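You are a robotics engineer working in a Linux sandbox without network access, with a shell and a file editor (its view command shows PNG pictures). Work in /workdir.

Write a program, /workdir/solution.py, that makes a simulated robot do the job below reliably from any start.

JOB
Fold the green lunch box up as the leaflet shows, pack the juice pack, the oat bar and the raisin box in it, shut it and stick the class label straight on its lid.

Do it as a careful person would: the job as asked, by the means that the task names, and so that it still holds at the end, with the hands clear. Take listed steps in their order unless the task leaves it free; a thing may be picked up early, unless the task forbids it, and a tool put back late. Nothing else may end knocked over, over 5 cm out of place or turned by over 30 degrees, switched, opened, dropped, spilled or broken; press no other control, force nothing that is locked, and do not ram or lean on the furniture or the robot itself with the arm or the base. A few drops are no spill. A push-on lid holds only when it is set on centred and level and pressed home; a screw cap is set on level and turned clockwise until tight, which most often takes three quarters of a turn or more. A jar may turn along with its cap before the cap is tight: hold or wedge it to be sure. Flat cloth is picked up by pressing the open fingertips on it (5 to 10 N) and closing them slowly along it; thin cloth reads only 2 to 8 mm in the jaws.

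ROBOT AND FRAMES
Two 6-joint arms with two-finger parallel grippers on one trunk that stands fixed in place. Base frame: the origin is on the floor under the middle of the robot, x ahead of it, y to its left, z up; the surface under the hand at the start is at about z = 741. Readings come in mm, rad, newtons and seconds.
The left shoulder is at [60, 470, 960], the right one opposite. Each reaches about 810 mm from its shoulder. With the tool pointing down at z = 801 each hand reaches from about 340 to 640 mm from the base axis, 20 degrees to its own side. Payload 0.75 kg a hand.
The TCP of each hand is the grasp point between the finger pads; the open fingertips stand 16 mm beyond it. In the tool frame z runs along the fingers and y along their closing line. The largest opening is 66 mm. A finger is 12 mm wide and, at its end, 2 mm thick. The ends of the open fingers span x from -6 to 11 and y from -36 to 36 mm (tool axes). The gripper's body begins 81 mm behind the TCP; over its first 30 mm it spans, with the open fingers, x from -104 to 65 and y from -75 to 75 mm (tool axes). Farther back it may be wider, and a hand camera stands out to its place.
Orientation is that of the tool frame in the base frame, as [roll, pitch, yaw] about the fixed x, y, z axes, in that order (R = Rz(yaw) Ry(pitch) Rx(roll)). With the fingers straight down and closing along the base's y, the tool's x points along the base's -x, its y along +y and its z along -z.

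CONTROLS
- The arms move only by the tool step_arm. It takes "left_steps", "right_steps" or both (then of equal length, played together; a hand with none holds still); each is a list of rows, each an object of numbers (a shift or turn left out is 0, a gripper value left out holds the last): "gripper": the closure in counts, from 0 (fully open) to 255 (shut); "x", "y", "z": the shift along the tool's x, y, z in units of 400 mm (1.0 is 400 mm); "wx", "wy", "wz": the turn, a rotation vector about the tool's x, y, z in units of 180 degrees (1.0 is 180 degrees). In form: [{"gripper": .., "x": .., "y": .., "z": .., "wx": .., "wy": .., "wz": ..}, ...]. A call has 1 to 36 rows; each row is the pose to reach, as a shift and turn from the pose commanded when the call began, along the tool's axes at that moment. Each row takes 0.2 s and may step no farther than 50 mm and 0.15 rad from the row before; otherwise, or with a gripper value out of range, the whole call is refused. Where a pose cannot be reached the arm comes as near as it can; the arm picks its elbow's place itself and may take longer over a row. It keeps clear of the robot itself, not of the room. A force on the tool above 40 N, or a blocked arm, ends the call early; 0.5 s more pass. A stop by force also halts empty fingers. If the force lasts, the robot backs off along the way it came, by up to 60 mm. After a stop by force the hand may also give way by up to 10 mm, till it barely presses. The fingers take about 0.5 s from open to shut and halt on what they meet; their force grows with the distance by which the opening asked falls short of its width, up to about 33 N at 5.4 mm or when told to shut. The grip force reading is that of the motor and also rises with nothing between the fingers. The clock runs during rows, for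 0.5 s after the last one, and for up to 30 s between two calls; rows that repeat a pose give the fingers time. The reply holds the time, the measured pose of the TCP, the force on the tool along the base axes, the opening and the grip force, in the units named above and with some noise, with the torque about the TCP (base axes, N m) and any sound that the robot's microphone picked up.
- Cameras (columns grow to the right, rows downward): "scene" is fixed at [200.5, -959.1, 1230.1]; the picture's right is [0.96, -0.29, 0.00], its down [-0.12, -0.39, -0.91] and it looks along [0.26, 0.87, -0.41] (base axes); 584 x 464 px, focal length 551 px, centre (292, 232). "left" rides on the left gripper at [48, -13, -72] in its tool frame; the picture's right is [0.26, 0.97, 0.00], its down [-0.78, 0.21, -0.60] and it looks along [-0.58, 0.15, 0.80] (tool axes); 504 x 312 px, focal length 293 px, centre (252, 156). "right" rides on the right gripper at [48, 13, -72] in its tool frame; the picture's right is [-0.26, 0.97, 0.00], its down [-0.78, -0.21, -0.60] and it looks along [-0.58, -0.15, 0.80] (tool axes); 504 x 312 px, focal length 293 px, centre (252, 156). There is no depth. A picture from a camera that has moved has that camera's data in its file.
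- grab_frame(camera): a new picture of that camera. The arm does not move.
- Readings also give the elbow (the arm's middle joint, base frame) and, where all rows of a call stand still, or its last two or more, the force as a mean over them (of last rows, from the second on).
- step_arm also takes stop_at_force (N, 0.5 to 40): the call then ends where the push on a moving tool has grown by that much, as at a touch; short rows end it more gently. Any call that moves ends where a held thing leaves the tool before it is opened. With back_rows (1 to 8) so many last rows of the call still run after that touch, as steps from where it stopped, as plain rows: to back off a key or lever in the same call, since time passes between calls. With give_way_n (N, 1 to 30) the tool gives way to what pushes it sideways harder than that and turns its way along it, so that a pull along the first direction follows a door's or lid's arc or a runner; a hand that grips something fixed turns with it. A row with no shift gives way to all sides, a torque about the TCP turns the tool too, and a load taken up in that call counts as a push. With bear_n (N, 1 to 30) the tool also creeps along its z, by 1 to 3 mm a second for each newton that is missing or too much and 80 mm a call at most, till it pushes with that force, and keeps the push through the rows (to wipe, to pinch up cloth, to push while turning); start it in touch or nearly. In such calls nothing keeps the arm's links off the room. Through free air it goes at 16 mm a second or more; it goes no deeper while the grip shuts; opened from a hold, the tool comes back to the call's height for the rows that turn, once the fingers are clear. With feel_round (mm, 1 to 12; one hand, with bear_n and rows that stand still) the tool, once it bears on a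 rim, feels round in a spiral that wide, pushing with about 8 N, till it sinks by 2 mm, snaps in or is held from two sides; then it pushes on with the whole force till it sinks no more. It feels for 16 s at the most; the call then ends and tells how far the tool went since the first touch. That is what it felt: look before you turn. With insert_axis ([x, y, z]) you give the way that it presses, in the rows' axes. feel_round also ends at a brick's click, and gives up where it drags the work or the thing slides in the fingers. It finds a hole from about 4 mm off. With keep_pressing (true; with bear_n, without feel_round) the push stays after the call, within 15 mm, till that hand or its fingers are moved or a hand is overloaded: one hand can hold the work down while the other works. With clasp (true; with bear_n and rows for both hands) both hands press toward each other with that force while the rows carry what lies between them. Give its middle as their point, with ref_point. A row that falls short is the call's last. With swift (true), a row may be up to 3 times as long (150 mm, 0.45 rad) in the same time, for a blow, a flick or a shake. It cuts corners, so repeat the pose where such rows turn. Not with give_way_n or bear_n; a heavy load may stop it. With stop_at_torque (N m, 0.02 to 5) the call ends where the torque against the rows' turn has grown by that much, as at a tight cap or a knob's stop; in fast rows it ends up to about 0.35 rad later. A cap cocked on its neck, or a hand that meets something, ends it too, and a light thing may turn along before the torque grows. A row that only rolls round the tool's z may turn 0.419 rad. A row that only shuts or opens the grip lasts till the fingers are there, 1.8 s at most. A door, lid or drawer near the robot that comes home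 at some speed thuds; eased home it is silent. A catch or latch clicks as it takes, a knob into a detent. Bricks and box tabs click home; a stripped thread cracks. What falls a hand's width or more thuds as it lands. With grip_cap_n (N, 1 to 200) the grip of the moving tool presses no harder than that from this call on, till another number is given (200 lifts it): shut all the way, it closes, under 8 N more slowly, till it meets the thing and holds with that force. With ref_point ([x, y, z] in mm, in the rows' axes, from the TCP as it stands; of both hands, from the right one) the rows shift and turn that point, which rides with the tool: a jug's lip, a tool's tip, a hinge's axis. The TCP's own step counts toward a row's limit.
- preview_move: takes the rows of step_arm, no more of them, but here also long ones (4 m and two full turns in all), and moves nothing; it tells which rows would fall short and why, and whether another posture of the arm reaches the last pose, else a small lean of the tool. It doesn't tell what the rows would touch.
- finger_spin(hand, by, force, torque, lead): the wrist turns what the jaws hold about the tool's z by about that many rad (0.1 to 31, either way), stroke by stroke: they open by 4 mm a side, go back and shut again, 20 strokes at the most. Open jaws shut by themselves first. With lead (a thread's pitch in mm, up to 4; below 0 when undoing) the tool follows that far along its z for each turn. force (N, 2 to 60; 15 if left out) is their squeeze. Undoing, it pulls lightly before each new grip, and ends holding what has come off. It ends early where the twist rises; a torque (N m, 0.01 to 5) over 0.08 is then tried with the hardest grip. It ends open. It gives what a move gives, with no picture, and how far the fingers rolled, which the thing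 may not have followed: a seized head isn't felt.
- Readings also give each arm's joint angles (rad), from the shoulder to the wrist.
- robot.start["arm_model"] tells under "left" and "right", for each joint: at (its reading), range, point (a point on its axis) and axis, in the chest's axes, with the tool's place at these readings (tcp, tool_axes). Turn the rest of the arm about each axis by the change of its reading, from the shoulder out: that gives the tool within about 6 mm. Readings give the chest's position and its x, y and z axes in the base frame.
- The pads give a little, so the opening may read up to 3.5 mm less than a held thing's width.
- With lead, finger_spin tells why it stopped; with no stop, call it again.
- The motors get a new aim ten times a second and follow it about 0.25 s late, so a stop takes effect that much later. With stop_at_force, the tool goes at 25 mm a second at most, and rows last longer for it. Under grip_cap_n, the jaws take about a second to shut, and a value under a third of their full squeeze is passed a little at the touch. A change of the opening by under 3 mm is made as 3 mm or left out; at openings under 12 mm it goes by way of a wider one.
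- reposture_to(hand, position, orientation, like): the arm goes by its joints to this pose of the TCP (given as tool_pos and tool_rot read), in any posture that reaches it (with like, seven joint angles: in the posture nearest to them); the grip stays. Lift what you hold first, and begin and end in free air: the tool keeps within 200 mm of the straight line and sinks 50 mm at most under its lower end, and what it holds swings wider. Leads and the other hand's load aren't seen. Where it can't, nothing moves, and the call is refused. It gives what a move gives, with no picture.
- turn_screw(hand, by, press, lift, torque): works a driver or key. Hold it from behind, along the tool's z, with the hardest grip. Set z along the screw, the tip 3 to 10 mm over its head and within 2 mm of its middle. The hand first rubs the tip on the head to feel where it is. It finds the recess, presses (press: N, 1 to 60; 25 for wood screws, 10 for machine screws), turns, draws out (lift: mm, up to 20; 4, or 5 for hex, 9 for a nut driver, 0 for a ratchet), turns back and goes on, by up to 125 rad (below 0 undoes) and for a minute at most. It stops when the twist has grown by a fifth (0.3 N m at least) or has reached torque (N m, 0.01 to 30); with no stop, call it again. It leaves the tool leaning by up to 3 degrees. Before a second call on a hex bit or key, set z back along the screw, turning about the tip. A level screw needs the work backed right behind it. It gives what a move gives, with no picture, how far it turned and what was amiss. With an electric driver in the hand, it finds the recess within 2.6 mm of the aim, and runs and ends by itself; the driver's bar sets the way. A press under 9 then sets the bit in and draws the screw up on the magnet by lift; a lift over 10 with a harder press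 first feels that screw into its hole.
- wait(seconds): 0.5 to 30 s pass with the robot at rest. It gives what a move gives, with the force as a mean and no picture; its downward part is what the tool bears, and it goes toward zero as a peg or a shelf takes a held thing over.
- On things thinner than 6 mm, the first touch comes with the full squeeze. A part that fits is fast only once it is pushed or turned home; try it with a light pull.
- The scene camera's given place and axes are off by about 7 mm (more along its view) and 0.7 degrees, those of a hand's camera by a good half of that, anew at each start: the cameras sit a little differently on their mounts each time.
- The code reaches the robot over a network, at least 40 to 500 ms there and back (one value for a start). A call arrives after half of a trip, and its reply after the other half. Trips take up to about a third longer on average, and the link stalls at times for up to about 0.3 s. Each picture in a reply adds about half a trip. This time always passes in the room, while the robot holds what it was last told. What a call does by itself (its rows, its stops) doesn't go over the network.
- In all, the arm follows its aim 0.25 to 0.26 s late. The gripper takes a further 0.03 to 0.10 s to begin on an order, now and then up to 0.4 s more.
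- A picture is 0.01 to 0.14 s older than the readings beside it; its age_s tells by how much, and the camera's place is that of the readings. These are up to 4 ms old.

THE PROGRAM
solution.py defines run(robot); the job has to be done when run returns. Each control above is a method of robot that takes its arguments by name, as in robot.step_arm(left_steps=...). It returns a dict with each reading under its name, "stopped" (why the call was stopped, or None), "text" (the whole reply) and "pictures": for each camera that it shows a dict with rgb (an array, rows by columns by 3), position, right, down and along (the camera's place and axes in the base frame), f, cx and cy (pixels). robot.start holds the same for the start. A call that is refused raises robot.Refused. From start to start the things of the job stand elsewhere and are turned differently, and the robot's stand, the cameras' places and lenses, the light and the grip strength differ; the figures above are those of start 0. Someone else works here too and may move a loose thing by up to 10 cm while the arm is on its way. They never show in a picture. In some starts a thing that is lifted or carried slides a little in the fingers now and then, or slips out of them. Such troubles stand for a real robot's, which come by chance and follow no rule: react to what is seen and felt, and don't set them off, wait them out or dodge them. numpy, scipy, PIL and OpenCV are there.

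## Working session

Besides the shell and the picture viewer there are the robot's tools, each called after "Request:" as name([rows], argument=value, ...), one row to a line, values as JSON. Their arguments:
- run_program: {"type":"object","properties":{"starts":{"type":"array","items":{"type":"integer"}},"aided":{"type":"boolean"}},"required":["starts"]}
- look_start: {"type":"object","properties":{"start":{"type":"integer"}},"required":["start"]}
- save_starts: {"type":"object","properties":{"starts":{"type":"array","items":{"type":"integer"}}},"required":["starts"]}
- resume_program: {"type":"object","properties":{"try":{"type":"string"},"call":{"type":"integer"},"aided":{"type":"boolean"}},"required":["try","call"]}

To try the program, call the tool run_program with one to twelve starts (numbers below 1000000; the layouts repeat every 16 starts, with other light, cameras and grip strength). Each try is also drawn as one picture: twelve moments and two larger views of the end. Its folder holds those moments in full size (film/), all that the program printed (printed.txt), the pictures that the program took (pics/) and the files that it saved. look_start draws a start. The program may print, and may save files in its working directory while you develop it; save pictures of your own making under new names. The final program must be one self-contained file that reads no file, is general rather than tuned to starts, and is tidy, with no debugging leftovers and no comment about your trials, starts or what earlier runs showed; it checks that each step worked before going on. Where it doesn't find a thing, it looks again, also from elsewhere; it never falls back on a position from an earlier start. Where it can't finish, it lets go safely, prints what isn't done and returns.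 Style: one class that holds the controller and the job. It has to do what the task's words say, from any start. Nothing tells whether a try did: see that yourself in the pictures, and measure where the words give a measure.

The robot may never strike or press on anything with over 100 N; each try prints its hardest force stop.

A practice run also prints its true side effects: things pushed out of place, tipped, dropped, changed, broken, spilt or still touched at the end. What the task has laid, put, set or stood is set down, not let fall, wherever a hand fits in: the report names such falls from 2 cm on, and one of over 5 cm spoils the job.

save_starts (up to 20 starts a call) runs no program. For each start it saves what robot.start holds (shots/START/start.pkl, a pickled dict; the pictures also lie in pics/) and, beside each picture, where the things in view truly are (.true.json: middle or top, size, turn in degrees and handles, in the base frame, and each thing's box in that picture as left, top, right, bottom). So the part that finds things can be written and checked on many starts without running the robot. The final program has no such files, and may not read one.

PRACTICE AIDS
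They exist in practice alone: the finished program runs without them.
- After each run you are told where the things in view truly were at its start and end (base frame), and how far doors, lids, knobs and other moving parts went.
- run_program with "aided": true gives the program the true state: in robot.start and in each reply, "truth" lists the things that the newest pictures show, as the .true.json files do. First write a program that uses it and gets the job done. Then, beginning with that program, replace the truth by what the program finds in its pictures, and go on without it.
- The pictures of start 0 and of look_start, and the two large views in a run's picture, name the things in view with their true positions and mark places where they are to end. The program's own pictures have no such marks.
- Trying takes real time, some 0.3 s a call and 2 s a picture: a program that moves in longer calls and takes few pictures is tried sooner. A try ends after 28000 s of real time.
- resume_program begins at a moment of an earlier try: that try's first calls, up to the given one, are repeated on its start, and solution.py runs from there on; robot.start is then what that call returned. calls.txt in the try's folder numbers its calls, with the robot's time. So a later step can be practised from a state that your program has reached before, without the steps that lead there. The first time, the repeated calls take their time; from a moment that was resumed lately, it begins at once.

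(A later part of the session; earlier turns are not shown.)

```bash
cd /workdir; cat > /tmp/a.py <<'E'
exec(open('/workdir/dev/core.py').read())
R=Replay('128_start26'); j=R.at('s960'); ims=[]
for k in (108,109):
    V=R.load(k); j.hand='left'; j.load=Load('label', block(vec(60, 80, 8)), shift(TIP) @ inv(j.hold_on_label(0,-1)),None)
    V=R.load(k)
    ims+=[overlay(j,v,k=1) for v in V]
sheet(ims,3)
E
python3 /tmp/a.py; python3 dev/ed.py screened edges prepare agreement
```

```text
    def screened(self, view, points, state=None, without=()):
        """Which points the robot or the other things may hide in this view."""
        state = self.state if state is None else state
        eye = self.eye(view, state)[0][:3, 3]
        result = self.hidden(eye, points, self.room_bodies(without), 4)
        for hand in HANDS:
            q = view.joints[hand] + np.radians(state[BLOCK[hand]:][:6])
            bodies = self.arm_bodies(hand, q, view.widths[hand])
            if hand == view.camera:
                result |= self.hidden(eye, points, bodies[6:], 2.5)
            else:
                result |= self.hidden(eye, points, bodies + [(self.pedestal, shift(SHOULDER[hand]))], 8)
        return result

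    def edges(self, view, state, names):
        """Points on those rims of the panels' green faces that stand out, with their pixels and normals in the picture.

        A fold stands out only in the box's outline; a cut rim does so too where its brown core shows.
        """
        eye = self.eye(view, state)[0][:3, 3]
        poses = self.panel_poses(state)
        parts = []
        for name in names:
            panel, pose = self.panels[name], poses[name]
            inside = apply(inv(pose), eye)[2] > CARD / 2
            folded = (np.abs(state[panel.creases]) > 45) & np.where(panel.creases == panel.index, not inside, name != 'floor')
            used = (panel.creases == 0) | folded
            cut, outward = panel.creases[used] == 0, panel.outward[used] @ pose[:3, :3].T
            moved_by = np.zeros((used.sum(), STATES))
            moved_by[:, list(range(CREASES.start)) + panel.chain] = 1
            near, far = (apply(pose, panel.rim[used] + np.outer(cut & face, CARD * Z)) for face in (inside, not inside))
            parts.append((near, far, cut, outward, np.cross(outward, pose[:3, 2]), moved_by))
        points, far, cut, outward, along, moved_by = (np.concatenate(part) for part in zip(*parts))
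        pixels, behind, inner, ahead = self.project(view, np.array([points, far, points - 25 * outward, points + along]), state)
        normals = unit(ahead - pixels)[:, ::-1] * (1, -1)
        depth = ((pixels - inner) * normals).sum(1)
        normals *= np.sign(depth)[:, None]
        distinct = self.sample(self.silhouette(view, state), (pixels + np.where(cut, 3.5, 2)[:, None] * normals)[None])[0] == 0
        distinct |= ((behind - pixels) * normals).sum(1) > 1.2
        kept = np.flatnonzero(distinct & self.in_picture(view, pixels) & (np.abs(depth) > 3) & (norm(points - eye, axis=1) > 45))
        both = np.vstack([points[kept], points[kept] - outward[kept] * 75 * cut[kept, None] / np.abs(depth[kept, None])])
        covered = self.hidden(eye, both + 0.5 * unit(eye - both), self.box_bodies(state)).reshape(2, -1).any(0)
        kept = kept[~covered & ~self.screened(view, points[kept], state)]
        weights = np.minimum(1, norm(ahead - pixels, axis=1))
        return points[kept], pixels[kept], normals[kept], weights[kept], moved_by[kept]

    def prepare(self, camera, picture):
        """A picture with its colours balanced, and what is needed to draw the scene into it."""
        rgb = cv2.GaussianBlur(np.float32(picture['rgb']), (0, 0), 0.7)
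        grey = rgb[(rgb.min(2) > 50) & (rgb.max(2) < 245) & (rgb[..., 1] < 1.12 * rgb[..., 0]) & (rgb.min(2) > 0.6 * rgb.max(2))]
        if len(grey) > 10000:
            self.casts[camera].append(np.median(grey / grey[:, 1:2], axis=0))
        rgb /= np.median(self.casts[camera] or [np.ones(3)], axis=0)
        red, green, blue = np.moveaxis(rgb, 2, 0)
        excess = np.minimum(green - red, 3 * (green - blue))
        card = np.clip((excess / (green + 8) - 0.06) / 0.28, 0, 1)
        mount = frame(np.array(picture['position'], float), np.array(picture['along']), np.array(picture['down']))
        joints = {hand: self.read_joints(hand) for hand in HANDS}
        if camera in HANDS:
            mount = inv(self.forward(camera, joints[camera])) @ mount
        return SimpleNamespace(
            camera=camera, rgb=rgb, excess=excess, card=card, mount=mount, joints=joints, jitter=np.zeros(6),
            vote=(2 * card - 1) * np.clip((rgb.max(2) - 30) / 25, 0, 1), focal=picture['f'],
            centre=vec(picture['cx'], picture['cy']) - 0.5, widths={hand: self.reply[hand + '_gripper_width'] for hand in HANDS})

    def agreement(self, view, state, names, tolerance=2.5):
        """The length of rim that should show, and how much of it does."""
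        _, pixels, normals, weights, _ = self.edges(view, state, names)
        if not len(pixels):
            return np.zeros(2)
        offsets, clearness = self.match(view, pixels, normals, 1)
        weights = weights * (self.sample(view.rgb, (pixels - 3 * normals)[None])[0].max(1) > 35)
        return vec(weights.sum(), weights @ (np.clip(clearness / 0.25, 0, 1) * np.exp(-0.5 * (offsets / tolerance) ** 2)))
```

View /tmp/m.png

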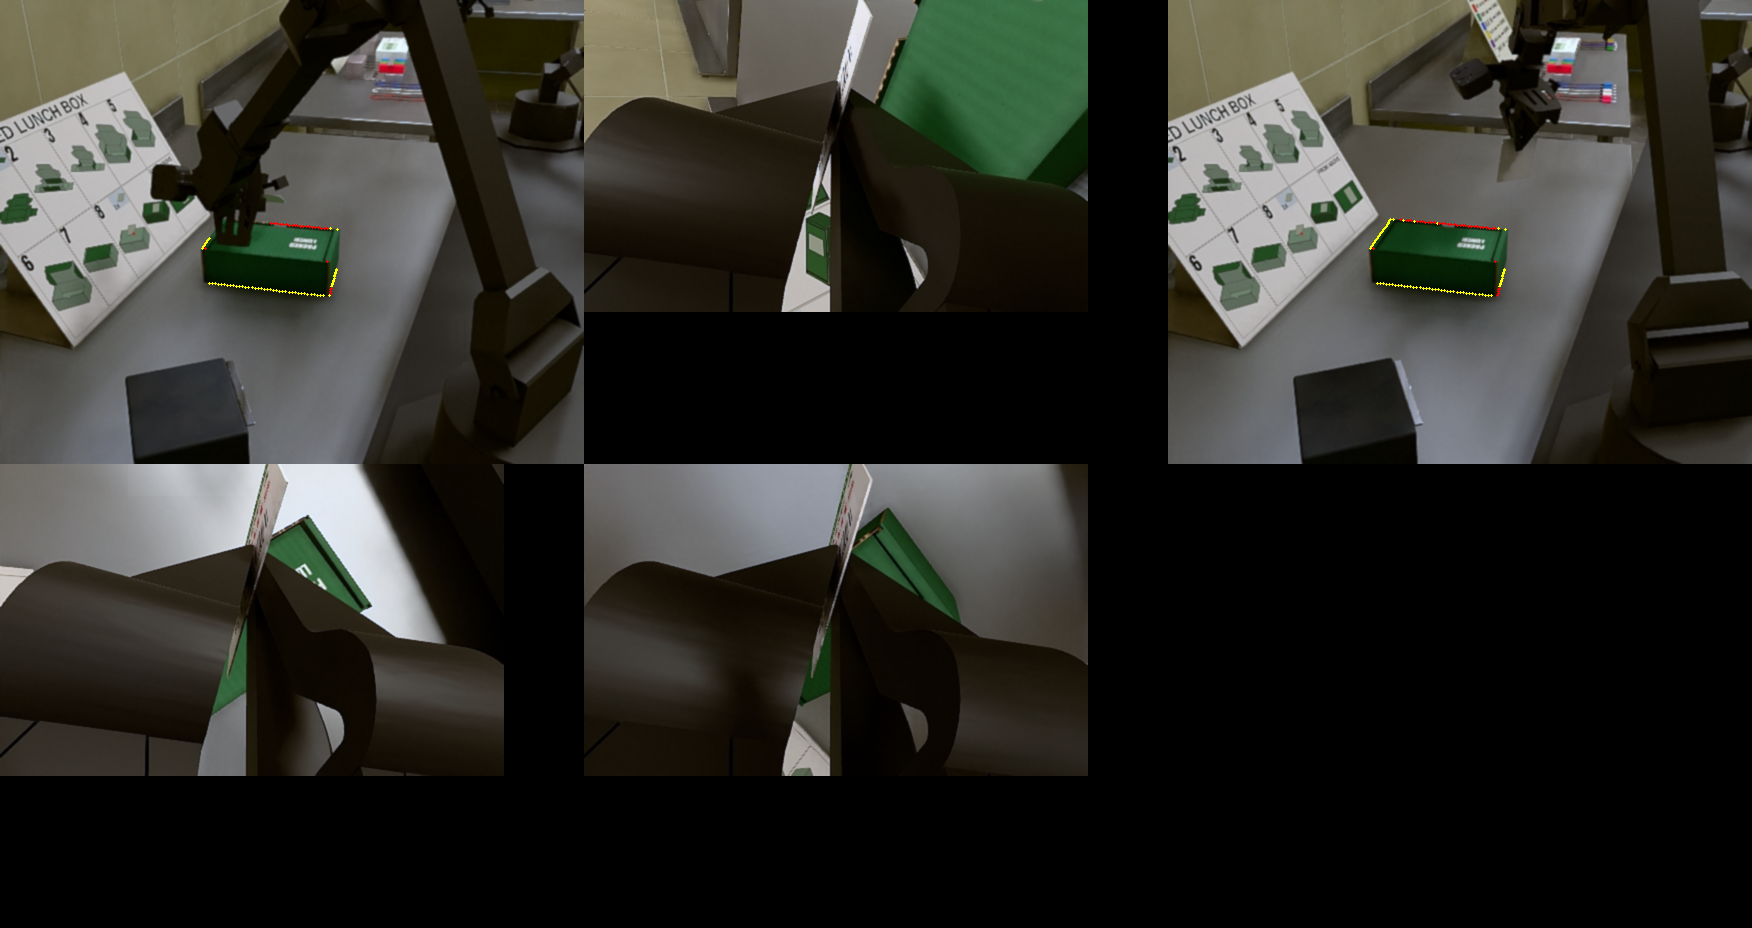

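```bash
cd /workdir/dev; cat > _e.py <<'E'
from ed import *
put('30','''
    def agreement(self, view, state, names, tolerance=2.5):
        """The length of rim that should show, and how much of it does. In deep shade it need not show."""
        _, pixels, normals, weights, _ = self.edges(view, state, names)
        if not len(pixels):
            return np.zeros(2)
        offsets, clearness = self.match(view, pixels, normals, 1)
        found = np.clip(clearness / 0.25, 0, 1) * np.exp(-0.5 * (offsets / tolerance) ** 2)
        lit = self.sample(view.rgb, (pixels - 3 * normals)[None])[0].max(1) > 35
        return vec(weights @ np.maximum(lit, found), weights @ found)

    def find_box(self, views):
        """Tries the box at every turn on the largest green patch of the first view. Shut, it looks the same from both ends."""
        before = self.state, self.covariance.copy()
        for blob in self.blobs(views[0], views[0].vote > 0, self.state[TABLE])[:1]:
            self.loosen(slide=60, bend=0)
            guesses = []
            for yaw in range(0, 360, 40):
                self.state = self.search(views, self.placed((*blob.place[:2], yaw)), 200, np.arange(-15, 16, 10))
                guesses.append(self.fit(views, self.state, (8, 5, 2.5), self.panels)[0])
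            self.state = self.placed(max(guesses, key=lambda guess: self.likeness(views, guess))[PLACE])
            if 'lid' in self.done:
                self.state[YAW] = before[0][YAW] + wrap(self.state[YAW] - before[0][YAW], 180)
        if self.observe(views):
            return True
        if self.table is not None:
            self.state, self.covariance = before
        return False
''')
E
python3 _e.py; python3 ed.py likeness search match fit scan stray_crease; cat reobs.py
```

```text
    def likeness(self, views, state):
        """How well a guess explains the views, by area and by edges."""
        return sum((view.vote * self.silhouette(view, state)).sum() + self.agreement(view, state, self.panels) @ (-25, 60)
                   for view in views)

    def search(self, views, state, reach, yaws):
        """The place on the table, within reach of the guess, where the box covers most green."""
        state = state.copy()
        points = apply(inv(self.footing(state)), self.cloud(self.box_bodies(state)))
        points = points[self.random.choice(len(points), 300, replace=False)]
        for span, turns in ((reach, yaws), (reach / 8, np.arange(-8, 9, 2))):
            places = state[:3] + corners(*[np.linspace(-span, span, 25)] * 2, (0,))
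            turns = state[YAW] + turns
            scores = np.array([sum(self.sample(view.vote, self.project(view, places[:, None] + apply(turn(Z, yaw), points))).sum(1)
                                   for view in views) for yaw in turns])
            i, j = np.unravel_index(scores.argmax(), scores.shape)
            state[:3], state[YAW] = places[j], turns[i]
        return state

    def match(self, view, pixels, normals, scale):
        """How far along each normal the green ends, and how clearly."""
        steps = np.arange(-8, 9)
        lines = pixels[:, None] + scale * steps[:, None] * normals[:, None]
        card = self.sample(view.card, lines)
        drop = (card[:, :-3] + card[:, 1:-2] - card[:, 2:-1] - card[:, 3:]) / 2 * self.in_picture(view, lines[:, 3:], 0)
        places = steps[1:-2] + 0.5
        if scale > 1:
            drop *= self.sample(view.vote, lines)[:, 3:] < -0.5
        best = (drop / (1 + (places / 5) ** 2)).argmax(1)
        offsets = places[best]
        if scale == 1:
            fall = np.maximum(-np.diff(self.sample(view.excess, lines)), 1e-3) ** 2
            fall *= np.abs(steps[1:] - 0.5 - offsets[:, None]) <= 2
            offsets = (fall * (steps[1:] - 0.5)).sum(1) / fall.sum(1)
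        return scale * offsets, drop[np.arange(len(best)), best]

    def fit(self, views, state, scales, names):
        """Refines a guess against the views, from coarse to fine, held by what was known before."""
        size = STATES + 6 * len(views)
        known = np.diag(np.r_[np.zeros(STATES), np.tile([0.08] * 3 + [0.4] * 3, len(views)) ** -2.0])
        known[:STATES, :STATES] = inv(self.covariance)
        before, guess = (np.r_[values, np.zeros(size - STATES)] for values in (self.state, state))
        for scale in scales:
            parts = []
            for i, view in enumerate(views):
                own = STATES + 6 * i + np.arange(6)
                view.jitter = guess[own]
                offsets, weights, slopes = self.residuals(view, guess[:STATES], names, scale)
                wide = np.zeros((len(offsets), size))
                wide[:, np.r_[:STATES, own]] = slopes
                parts.append((offsets, weights, wide))
            offsets, weights, slopes = (np.concatenate(part) for part in zip(*parts))
            step = np.zeros(size)
            for tolerance in (4, 2, 1, 1):
                trust = weights / (1 + ((offsets - slopes @ step) / (tolerance * scale)) ** 2) ** 2 / (1.5 * scale) ** 2
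                information = known + slopes.T * trust @ slopes
                step = np.linalg.solve(information, slopes.T @ (trust * offsets) + known @ (before - guess))
            guess = guess + step
        return guess[:STATES], inv(information)[:STATES, :STATES]

    def scan(self, views, state, name, most):
        """The guess with one crease at the angle that explains the views best."""
        least = -18 * (self.angle(self.panels[name].parent) > 45)
        angle = max(spread(least, most, 3), key=lambda angle: self.likeness(views, self.bent({name: angle}, state)) - 3 * abs(angle - self.angle(name)))
        return self.bent({name: angle}, state)

    def stray_crease(self, views, state):
        """A crease that stands clearly elsewhere than a guess has it, or None, and the guess put right."""
        options = [(self.likeness(views, state) + 500, None, state)]
        for name in list(self.panels)[1:]:
            expected, found = sum(self.agreement(view, state, self.carried_by(name)) for view in views)
            if found < 0.5 * expected - 3 and name not in self.locked_creases():
                better = self.scan(views, state, name, 105)
                if np.abs(better - state).max() > 8:
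                    options.append((self.likeness(views, better), name, better))
        return max(options, key=lambda option: option[0])[1:]

# reobs.py run[:a-b]... : redo logged observations offline; prints those whose worst crease error or result differs
from core import *
TN={'front':'front wall','back':'back wall','lid':'lid','flap':'tuck flap'}
for _s in SIDES: TN.update({f'{_s} front ear':f'{_s} front ear',f'{_s} back ear':f'{_s} back ear',f'{_s} outer':f'{_s} outer wall',f'{_s} wing':f'{_s} lid wing'})
for a in sys.argv[1:]:
    run,_,rg=a.partition(':'); R=Replay(run); j=R.j; t0=time.time(); n=0
    ks=range(*[int(x)+i for i,x in enumerate(rg.split('-'))]) if rg else range(len(R.log['obs']))
    for k in [k for k in ks if k<len(R.log['obs'])]:
        views=R.load(k); o=R.o; d=o['doubts']; n+=1
        if isinstance(d,(list,tuple)): d={x[0][0]:x[2] for x in d}
        j.done={s for s in SIDES if j.angle(s+' inner')>80}
        ok=j.observe(views,d,*o['a'],**o['k']); T=o['seen']
        ch=[f"{m}:{o['after'][j.panels[m].index]:.0f}>{j.angle(m):.0f}({T[t]['now'] if t in T else -99:.0f})" for m,t in {**{m:'' for m in list(j.panels)[1:]},**TN}.items() if abs(o['after'][j.panels[m].index]-j.angle(m))>5]
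        if ch or ok!=o['ok']: print(run,k,o['ok'],ok,'%d/%d'%j.quality[::-1],*ch)
    print(run,n,'obs %.1fs each'%((time.time()-t0)/n))
```

```bash
cd /workdir/dev; timeout 570 python3 reobs.py 128_start26 128_start11 128_start30 128_start10 2>&1 | cut -c1-150
```

```text
128_start26 49 True True 206/239 left front ear:67>80(67)
128_start26 78 True False 8/122
128_start26 85 True False 38/190
128_start26 98 True True 102/127 left wing:78>86(86)
128_start26 108 False True 38/45
128_start26 109 False True 37/39
128_start26 114 obs 0.8s each
128_start11 70 False True 45/47
128_start11 75 False True 17/17
128_start11 78 True False 13/53
128_start11 81 False True 38/53
128_start11 83 False True 41/55
128_start11 85 False True 18/29
128_start11 86 True False 13/89
128_start11 87 False True 17/28
128_start11 92 False True 16/17
128_start11 94 False True 15/16
128_start11 99 False True 23/26
128_start11 101 False True 25/29
128_start11 108 True True 220/246 lid:89>83(90)
128_start11 114 obs 0.9s each
128_start30 14 False True 35/41
128_start30 72 True False 4/83
128_start30 75 False True 24/33
128_start30 77 False True 31/33
128_start30 80 True False 15/186
128_start30 91 False True 19/24
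128_start30 93 False True 18/20
128_start30 96 True True 32/41 right wing:43>71(70)
128_start30 110 obs 0.9s each
128_start10 77 True True 207/264 front:89>95(90)
128_start10 85 obs 0.8s each
```

```bash
cd /workdir/dev; cp src/30_sight.py /tmp/30.bak; sed -i 's/return vec(weights @ np.maximum(lit, found), weights @ found)/return vec(weights @ lit, weights @ (found * lit))/' src/30_sight.py; python3 reobs.py 128_start26:49-49 128_start26:78-78 128_start26:85-85 128_start11:78-78 128_start11:86-86 128_start11:108-108 128_start30:72-72 128_start30:80-80 128_start10:77-77 | grep -v each; cp /tmp/30.bak src/30_sight.py; python3 build.py 128_start21 s187 <<'E'
def test(j):
    j.verbose=1; j.perform(*[j.T(s,3) for s in j.tray_strokes()]); j.verbose=0
    if j.angle('back')<70: j.perform(*[j.T(s,3) for s in j.tray_strokes()])
E
```

```text
128_start26 49 True True 195/229 left front ear:67>80(67)
128_start26 78 True False 100/222
128_start26 85 True False 98/196
128_start11 78 True False 13/57
128_start11 86 True False 11/135
128_start30 72 True False 15/39
128_start30 80 True False 57/152
resume 128_start21 187
```

Request:
resume_program(try="128_start21", call=187, aided=true)

```text
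start 21: the program ran to its end; ended at 527 s after 90 calls; force stops 0; side effects: none; picture: runs/131_start21/film.png
truly, at the start (base frame, mm): green lunch box middle [339.0, 361.0, 749.0], turned -39.0 degrees; juice pack middle [656.0, 225.0, 763.0], turned 80.0 degrees; green lunch box inside top [341.0, 365.0, 751.0], turned -39.0 degrees; oat bar middle [691.0, 366.0, 756.0], turned -83.0 degrees; raisin box middle [554.0, 603.0, 757.0], turned -116.0 degrees; class label middle [141.0, 721.0, 823.0], turned -24.0 degrees; label feeder middle [158.0, 760.0, 785.0], turned -24.0 degrees; green lunch box right front ear middle [379.0, 223.0, 749.0], turned to -0.0 degrees (shut 90.0, open 0.0); green lunch box front wall middle [286.0, 298.0, 749.0], turned to 0.0 degrees (shut 90.0, open 0.0); green lunch box right inner wall middle [487.0, 240.0, 749.0], turned to 0.0 degrees (shut 90.0, open 0.0); green lunch box right wall top middle [462.0, 260.0, 749.0], turned to 0.0 degrees (shut 90.0, open 0.0); green lunch box right outer wall middle [437.0, 280.0, 749.0], turned to -0.0 degrees (shut 90.0, open 0.0); green lunch box left lid wing middle [360.0, 558.0, 749.0], turned to 0.0 degrees (shut 90.0, open 0.0); leaflet middle [560.0, 798.0, 880.0], turned -28.0 degrees; green lunch box left inner wall middle [191.0, 483.0, 749.0], turned to 0.0 degrees (shut 90.0, open 0.0)
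truly, at the end (base frame, mm): green lunch box middle [271.0, 469.0, 757.0], turned -88.0 degrees; juice pack middle [633.0, 386.0, 763.0], turned 127.0 degrees; green lunch box inside top [275.0, 469.0, 758.0], turned -88.0 degrees; oat bar middle [635.0, 536.0, 756.0], turned -39.0 degrees; raisin box middle [243.0, 891.0, 757.0], turned 21.0 degrees; class label middle [141.0, 721.0, 823.0], turned -24.0 degrees; label feeder middle [158.0, 760.0, 785.0], turned -24.0 degrees; green lunch box left inner wall middle [266.0, 660.0, 759.0], turned to 0.8 degrees (shut 90.0, open 0.0); green lunch box left wall top middle [267.0, 628.0, 758.0], turned to 0.6 degrees (shut 90.0, open 0.0); green lunch box left outer wall middle [268.0, 596.0, 758.0], turned to 0.4 degrees (shut 90.0, open 0.0); green lunch box left front ear middle [215.0, 586.0, 793.0], turned to -8.2 degrees (shut 90.0, open 0.0); leaflet middle [560.0, 798.0, 880.0], turned -28.0 degrees; green lunch box left back ear middle [349.0, 589.0, 749.0], turned to 0.2 degrees (shut 90.0, open 0.0); green lunch box left lid wing middle [433.0, 581.0, 749.0], turned to 0.3 degrees (shut 90.0, open 0.0); green lunch box front wall middle [221.0, 467.0, 794.0], turned to 88.6 degrees (shut 90.0, open 0.0); green lunch box back wall middle [354.0, 471.0, 749.0], turned to 8.5 degrees (shut 90.0, open 0.0)
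truly, parts that move: green lunch box right front ear turns from 90 (shut) to 0 (open) degrees: -0 at the start, -36.7 to 60.3 on the way, -8.6 at the end; green lunch box front wall turns from 90 (shut) to 0 (open) degrees: 0 at the start, -2 to 150.3 on the way, 88.6 at the end; green lunch box right inner wall turns from 90 (shut) to 0 (open) degrees: 0 at the start, 0 to 1.3 on the way, 0.9 at the end; green lunch box right wall top turns from 90 (shut) to 0 (open) degrees: 0 at the start, 0 to 4.7 on the way, 0.8 at the end; green lunch box right outer wall turns from 90 (shut) to 0 (open) degrees: -0 at the start, -3.9 to 0.7 on the way, 0.3 at the end; green lunch box left lid wing turns from 90 (shut) to 0 (open) degrees: 0 at the start, 0 to 0.3 on the way, 0.3 at the end; green lunch box left inner wall turns from 90 (shut) to 0 (open) degrees: 0 at the start, 0 to 1.3 on the way, 0.8 at the end; green lunch box left back ear turns from 90 (shut) to 0 (open) degrees: 0 at the start, 0 to 0.3 on the way, 0.2 at the end
```

```bash
cd /workdir; cut -c1-130 runs/131_start21/out.txt | head -40; grep -n "^DO" runs/128_start21/out.txt | sed -n 10,14p | cut -c1-80
```

```text
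obs0 190 sl ok 148/162 mv 2 -0  | d[-2.3 -6.7  1. ] 0.8 t0 fr=89 rfe=-9 rbe=25
DO 187 t333 fold back l 145 42 -1 @367 454 -113 r308/-110
  mv 191 err [0.3 1.5 3.4] F [ 3. 11. -6.] w 30/29.7 0 p0
  > 192 t336 w29.7 p0 box -2 -7 1 0 fr=89 lfe=-8 rfe=-9 rbe=25
  mv 193 err [-0.1  1.   1.8] F [ 4. 12. -5.] w 0/4.9 4 p0
  > 194 t339 w4.9 p0 box -5 -20 2 3 rbe=34
  mv 195 err [-0.3  1.2  1.5] F [ 3. 10. -5.] w 0/7.0 8 p0
  > 196 t341 w7.0 p0 box -5 -24 2 6 ba=5 rbe=27
  mv 197 err [-0.4  2.3  2.7] F [ 3.  8. -3.] w 0/8.1 25 p0
  > 198 t343 w8.1 p0 box -4 -34 4 7 ba=12 rbe=15
  mv 199 err [-1.1  2.7  3.7] F [ 3.  8. -1.] w 0/9.2 25 p0
  > 200 t346 w9.2 p0 box -0 -43 6 6 ba=25 rbe=4
  mv 201 err [0.  2.4 3. ] F [ 3.  8. -3.] w 0/8.9 25 p0
  > 202 t348 w8.9 p0 box 2 -48 6 3 ba=44 rbe=-10
  mv 203 err [1.6 4.7 5.7] F [4. 6. 2.] w 0/8.9 25 p0
  > 204 t350 w8.9 p0 box 8 -60 7 5 ba=48 rbe=-28
  ! 205 stopped in row 3 (left hand): the held thing left the tool
  mv 205 err [1.4 3.8 5. ] F [-2. -3.  0.] w 0/0.0 20 p0
  > 206 t352 w0.0 p0 box 28 -104 25 19 ba=19 rbe=1
  mv 207 err [0.1 1.1 0.4] F [ 1.  1. -1.] w 20/20.0 0 p0
  mv 209 err [-0.4  2.4  4.5] F [-0. -1. -5.] w 20/20.0 0 p0
  mv 211 err [-0.4  2.3  4.1] F [-1.  0. -5.] w 20/20.0 0 p0
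obs1 213 sl FAIL 29/155 mv 0 0  | d[  27.6 -103.7   19. ] 24.8 t19 fr=89 ba=19 rfe=-9 rbe=1
obs2 217 sll FAIL 49/269 mv 0 0  | d[  27.6 -103.7   19. ] 24.8 t19 fr=89 ba=19 lfe=-8 rfe=-9 rbe=1
obs3 220 sll ok 219/306 mv 109 25  | d[-1.8  2.3 19.3] 0.2 t19 fr=89 ba=19 lfe=-8 rfe=-9 rbe=1
  = 222 t371 w65.9 p0 box -2 2 0 19
obs4 225 sl FAIL 87/151 mv 0 0  | d[-1.8  2.3 19.3] 0.2 t19 fr=89 ba=19 lfe=-8 rfe=-9
obs5 226 sl ok 101/147 mv 3 -0 tip:8 fr:78 ba:8 rbe:1 | d[-0.8 -0.2 19.3] 0.6 t19 fr=89 ba=19 lfe=-8 rfe=-9
obs6 230 sl ok 119/145 mv 0 -0 tip:13 fr:81 ba:12 | d[-0.5 -0.4 19.3] 0.7 t19 fr=89 ba=19 lfe=-8 rfe=-9
DO 227 t404 drag box l 28 0 @261 469 -89 r201/-88
obs7 236 sl ok 143/148 mv 6 -1 tip:9 fr:87 ba:9 | d[-0.6 -1.6  9.3] 1.0 t9 lfe=-8
DO 240 t431 take oat bar l 0 180 @273 468 -89 r213/-89
DO 246 t445 set oat bar aside l [636 530] @273 468 -89 r213/-89
DO 253 t465 take juice pack l 0 0 @273 468 -89 r213/-89
DO 259 t479 set juice pack aside l [632 379] @273 468 -89 r213/-89
DO 266 t499 take raisin box l 0 180 @273 468 -89 r213/-89
DO 272 t520 set raisin box aside l [247 890] @273 468 -89 r213/-89
test:2342 perform:2276 perform:1003 get_ready:2278 get_ready:1137 get_ready:2278 get_ready:1135 NoRoom('there is no room to fold t
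== MARK end 277 t 527.4 cpu 55
46:DO 161 t292 lift right back ear l 52 0 1 @414 347 -51 r375/-32
50:DO 176 t315 slide box l [90 90] 28 0 1 @406 356 -52 r364/-34
53:DO 187 t334 fold back l 145 42 -1 @367 454 -113 r308/-110
57:DO 200 t375 fold left front ear l 142 25 -1 @368 473 -121 r308/-121
62:DO 215 t412 fold right front ear l 142 10 1 @366 470 -122 r306/-122
```

```bash
cd /workdir; cat > /tmp/a.py <<'E'
exec(open('/workdir/dev/core.py').read())
R=Replay('128_start21'); j=R.at('s187'); ims=[]
for k in (30,31,32,33):
    V=R.load(k); print(k,R.o['after'][:5],R.o['after'][21:34], R.o['after'][53:])
    if k in(31,32): ims+=[overlay(j,v,R.o['after'],k=1) for v in V]
sheet(ims,2)
E
python3 /tmp/a.py
```

```text
30 [405.81 356.33 746.29 307.6    0.23] [ 0.35 -0.13  0.24 -1.87 -0.97  1.68  0.13 -0.02 -0.06  4.4  -2.67 -3.93 -0.22] [ 0.24  0.49 -0.03  1.43  4.31  8.78 -0.34]
31 [369.15 452.74 746.3  607.62   0.42] [ 0.35 -0.12  0.24 -1.87 -0.97  1.69  0.12 -0.02 -0.05  4.38 -2.7  -3.97 -0.22] [ 0.23  0.49 -0.05  1.46  4.28  8.85 -0.35]
32 [367.27 454.3  746.54 607.2    0.71] [ 0.38 -0.12  0.25 -1.86 -0.97  1.72  0.12 -0.03 -0.06  4.41 -2.69 -4.42 -0.18] [ 0.24  0.5  -0.06  1.47  4.11  8.98 -0.35]
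33 [367.4  473.07 746.45 599.59   0.56] [ 0.39 -0.1   0.25 -1.85 -0.97  1.73  0.12 -0.03 -0.06  4.47 -2.69 -4.54 -0.14] [ 0.23  0.5  -0.06  1.51  4.07  8.95 -0.36]
```

View /tmp/m.png

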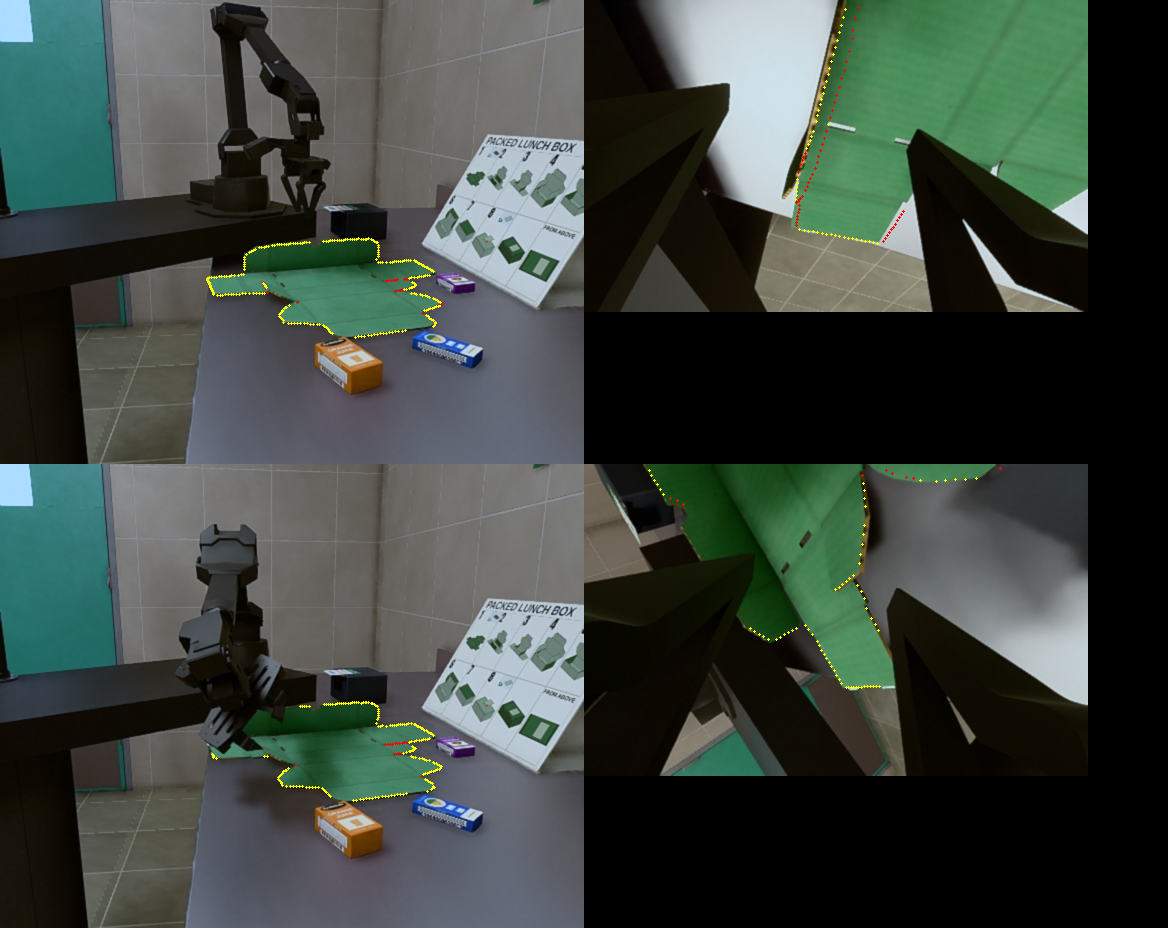

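```bash
cd /workdir; cat > /tmp/a.py <<'E'
import glob,re,pickle,numpy as np
rows=[]
for d in sorted(glob.glob('runs/11[58]_*')+glob.glob('runs/12[18]_*')):
    O=pickle.load(open(d+'/log.pkl','rb'))['obs']; Q={int(m[1]):(int(m[2]),int(m[3])) for m in re.finditer(r'obs(\d+) \d+ \w+ ok (\d+)/(\d+)',open(d+'/out.txt').read())}
    R=[]
    for k,o in enumerate(O):
        b=o['seen'].get('green lunch box')
        if k>18 and b and k in Q and o['k'].get('scales')!=(8,5,2.5,1):
            R.append([*(np.array(b['centre'][:2])-o['after'][:2]),*o['after'][:2],Q[k][0]/Q[k][1],Q[k][1],o['k'].get('scales')==(2.5,1,1),k,(b['yaw']-o['after'][3]+180)%360-180])
    R=np.array(R,float)
    if len(R)<20: continue
    A=np.c_[np.ones(len(R)),(R[:,2:4]-R[:,2:4].mean(0))/300]; w=np.ones(len(R))
    for _ in range(5):
        c=np.linalg.solve(A.T*w@A+np.diag([0,2,2]),A.T*w@R[:,:2]); e=np.linalg.norm(R[:,:2]-A@c,axis=1); w=1/(1+(e/2)**2)
    rows+=[(d[5:],int(r[7]),x,*r[4:7]) for r,x in zip(R,e)]
E=np.array([r[2:] for r in rows])
for s in (0,1):
  for lo,hi in((.6,.7),(.7,.78),(.78,.84),(.84,.9),(.9,1.01)):
    m=(E[:,1]>=lo)&(E[:,1]<hi)&(E[:,3]==s); print('sees' if s else 'review',lo,m.sum(),np.percentile(E[m,0],[50,90,100]).round(1) if m.any() else '')
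print([(r[0],r[1],round(r[2],1),round(r[3],2),int(r[4]),int(r[5])) for r in rows if r[2]>4.5])
E
python3 /tmp/a.py | sed 's/np.float64//g'
```

```text
Traceback (most recent call last):
  File "/tmp/a.py", line 4, in <module>
    O=pickle.load(open(d+'/log.pkl','rb'))['obs']; Q={int(m[1]):(int(m[2]),int(m[3])) for m in re.finditer(r'obs(\d+) \d+ \w+ ok (\d+)/(\d+)',open(d+'/out.txt').read())}
                  ~~~~^^^^^^^^^^^^^^^^^^^
FileNotFoundError: [Errno 2] No such file or directory: 'runs/115_start2/log.pkl'
```

```bash
cd /workdir/dev; wc -l src/*; cat /tmp/a.py; ls /workdir/runs | tail -5
```

```text
   264 src/00_head.py
   205 src/10_arm.py
   118 src/20_world.py
   276 src/30_sight.py
   303 src/40_plan.py
   207 src/50_survey.py
   413 src/60_fold.py
   183 src/70_pack.py
    75 src/80_shut.py
    99 src/90_label.py
    48 src/95_job.py
  2191 total
import glob,re,pickle,numpy as np
rows=[]
for d in sorted(glob.glob('runs/11[58]_*')+glob.glob('runs/12[18]_*')):
    O=pickle.load(open(d+'/log.pkl','rb'))['obs']; Q={int(m[1]):(int(m[2]),int(m[3])) for m in re.finditer(r'obs(\d+) \d+ \w+ ok (\d+)/(\d+)',open(d+'/out.txt').read())}
    R=[]
    for k,o in enumerate(O):
        b=o['seen'].get('green lunch box')
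        if k>18 and b and k in Q and o['k'].get('scales')!=(8,5,2.5,1):
            R.append([*(np.array(b['centre'][:2])-o['after'][:2]),*o['after'][:2],Q[k][0]/Q[k][1],Q[k][1],o['k'].get('scales')==(2.5,1,1),k,(b['yaw']-o['after'][3]+180)%360-180])
    R=np.array(R,float)
    if len(R)<20: continue
    A=np.c_[np.ones(len(R)),(R[:,2:4]-R[:,2:4].mean(0))/300]; w=np.ones(len(R))
    for _ in range(5):
        c=np.linalg.solve(A.T*w@A+np.diag([0,2,2]),A.T*w@R[:,:2]); e=np.linalg.norm(R[:,:2]-A@c,axis=1); w=1/(1+(e/2)**2)
    rows+=[(d[5:],int(r[7]),x,*r[4:7]) for r,x in zip(R,e)]
E=np.array([r[2:] for r in rows])
for s in (0,1):
  for lo,hi in((.6,.7),(.7,.78),(.78,.84),(.84,.9),(.9,1.01)):
    m=(E[:,1]>=lo)&(E[:,1]<hi)&(E[:,3]==s); print('sees' if s else 'review',lo,m.sum(),np.percentile(E[m,0],[50,90,100]).round(1) if m.any() else '')
print([(r[0],r[1],round(r[2],1),round(r[3],2),int(r[4]),int(r[5])) for r in rows if r[2]>4.5])
128_start30
128_start31
129_start1
130_start1
131_start21
```

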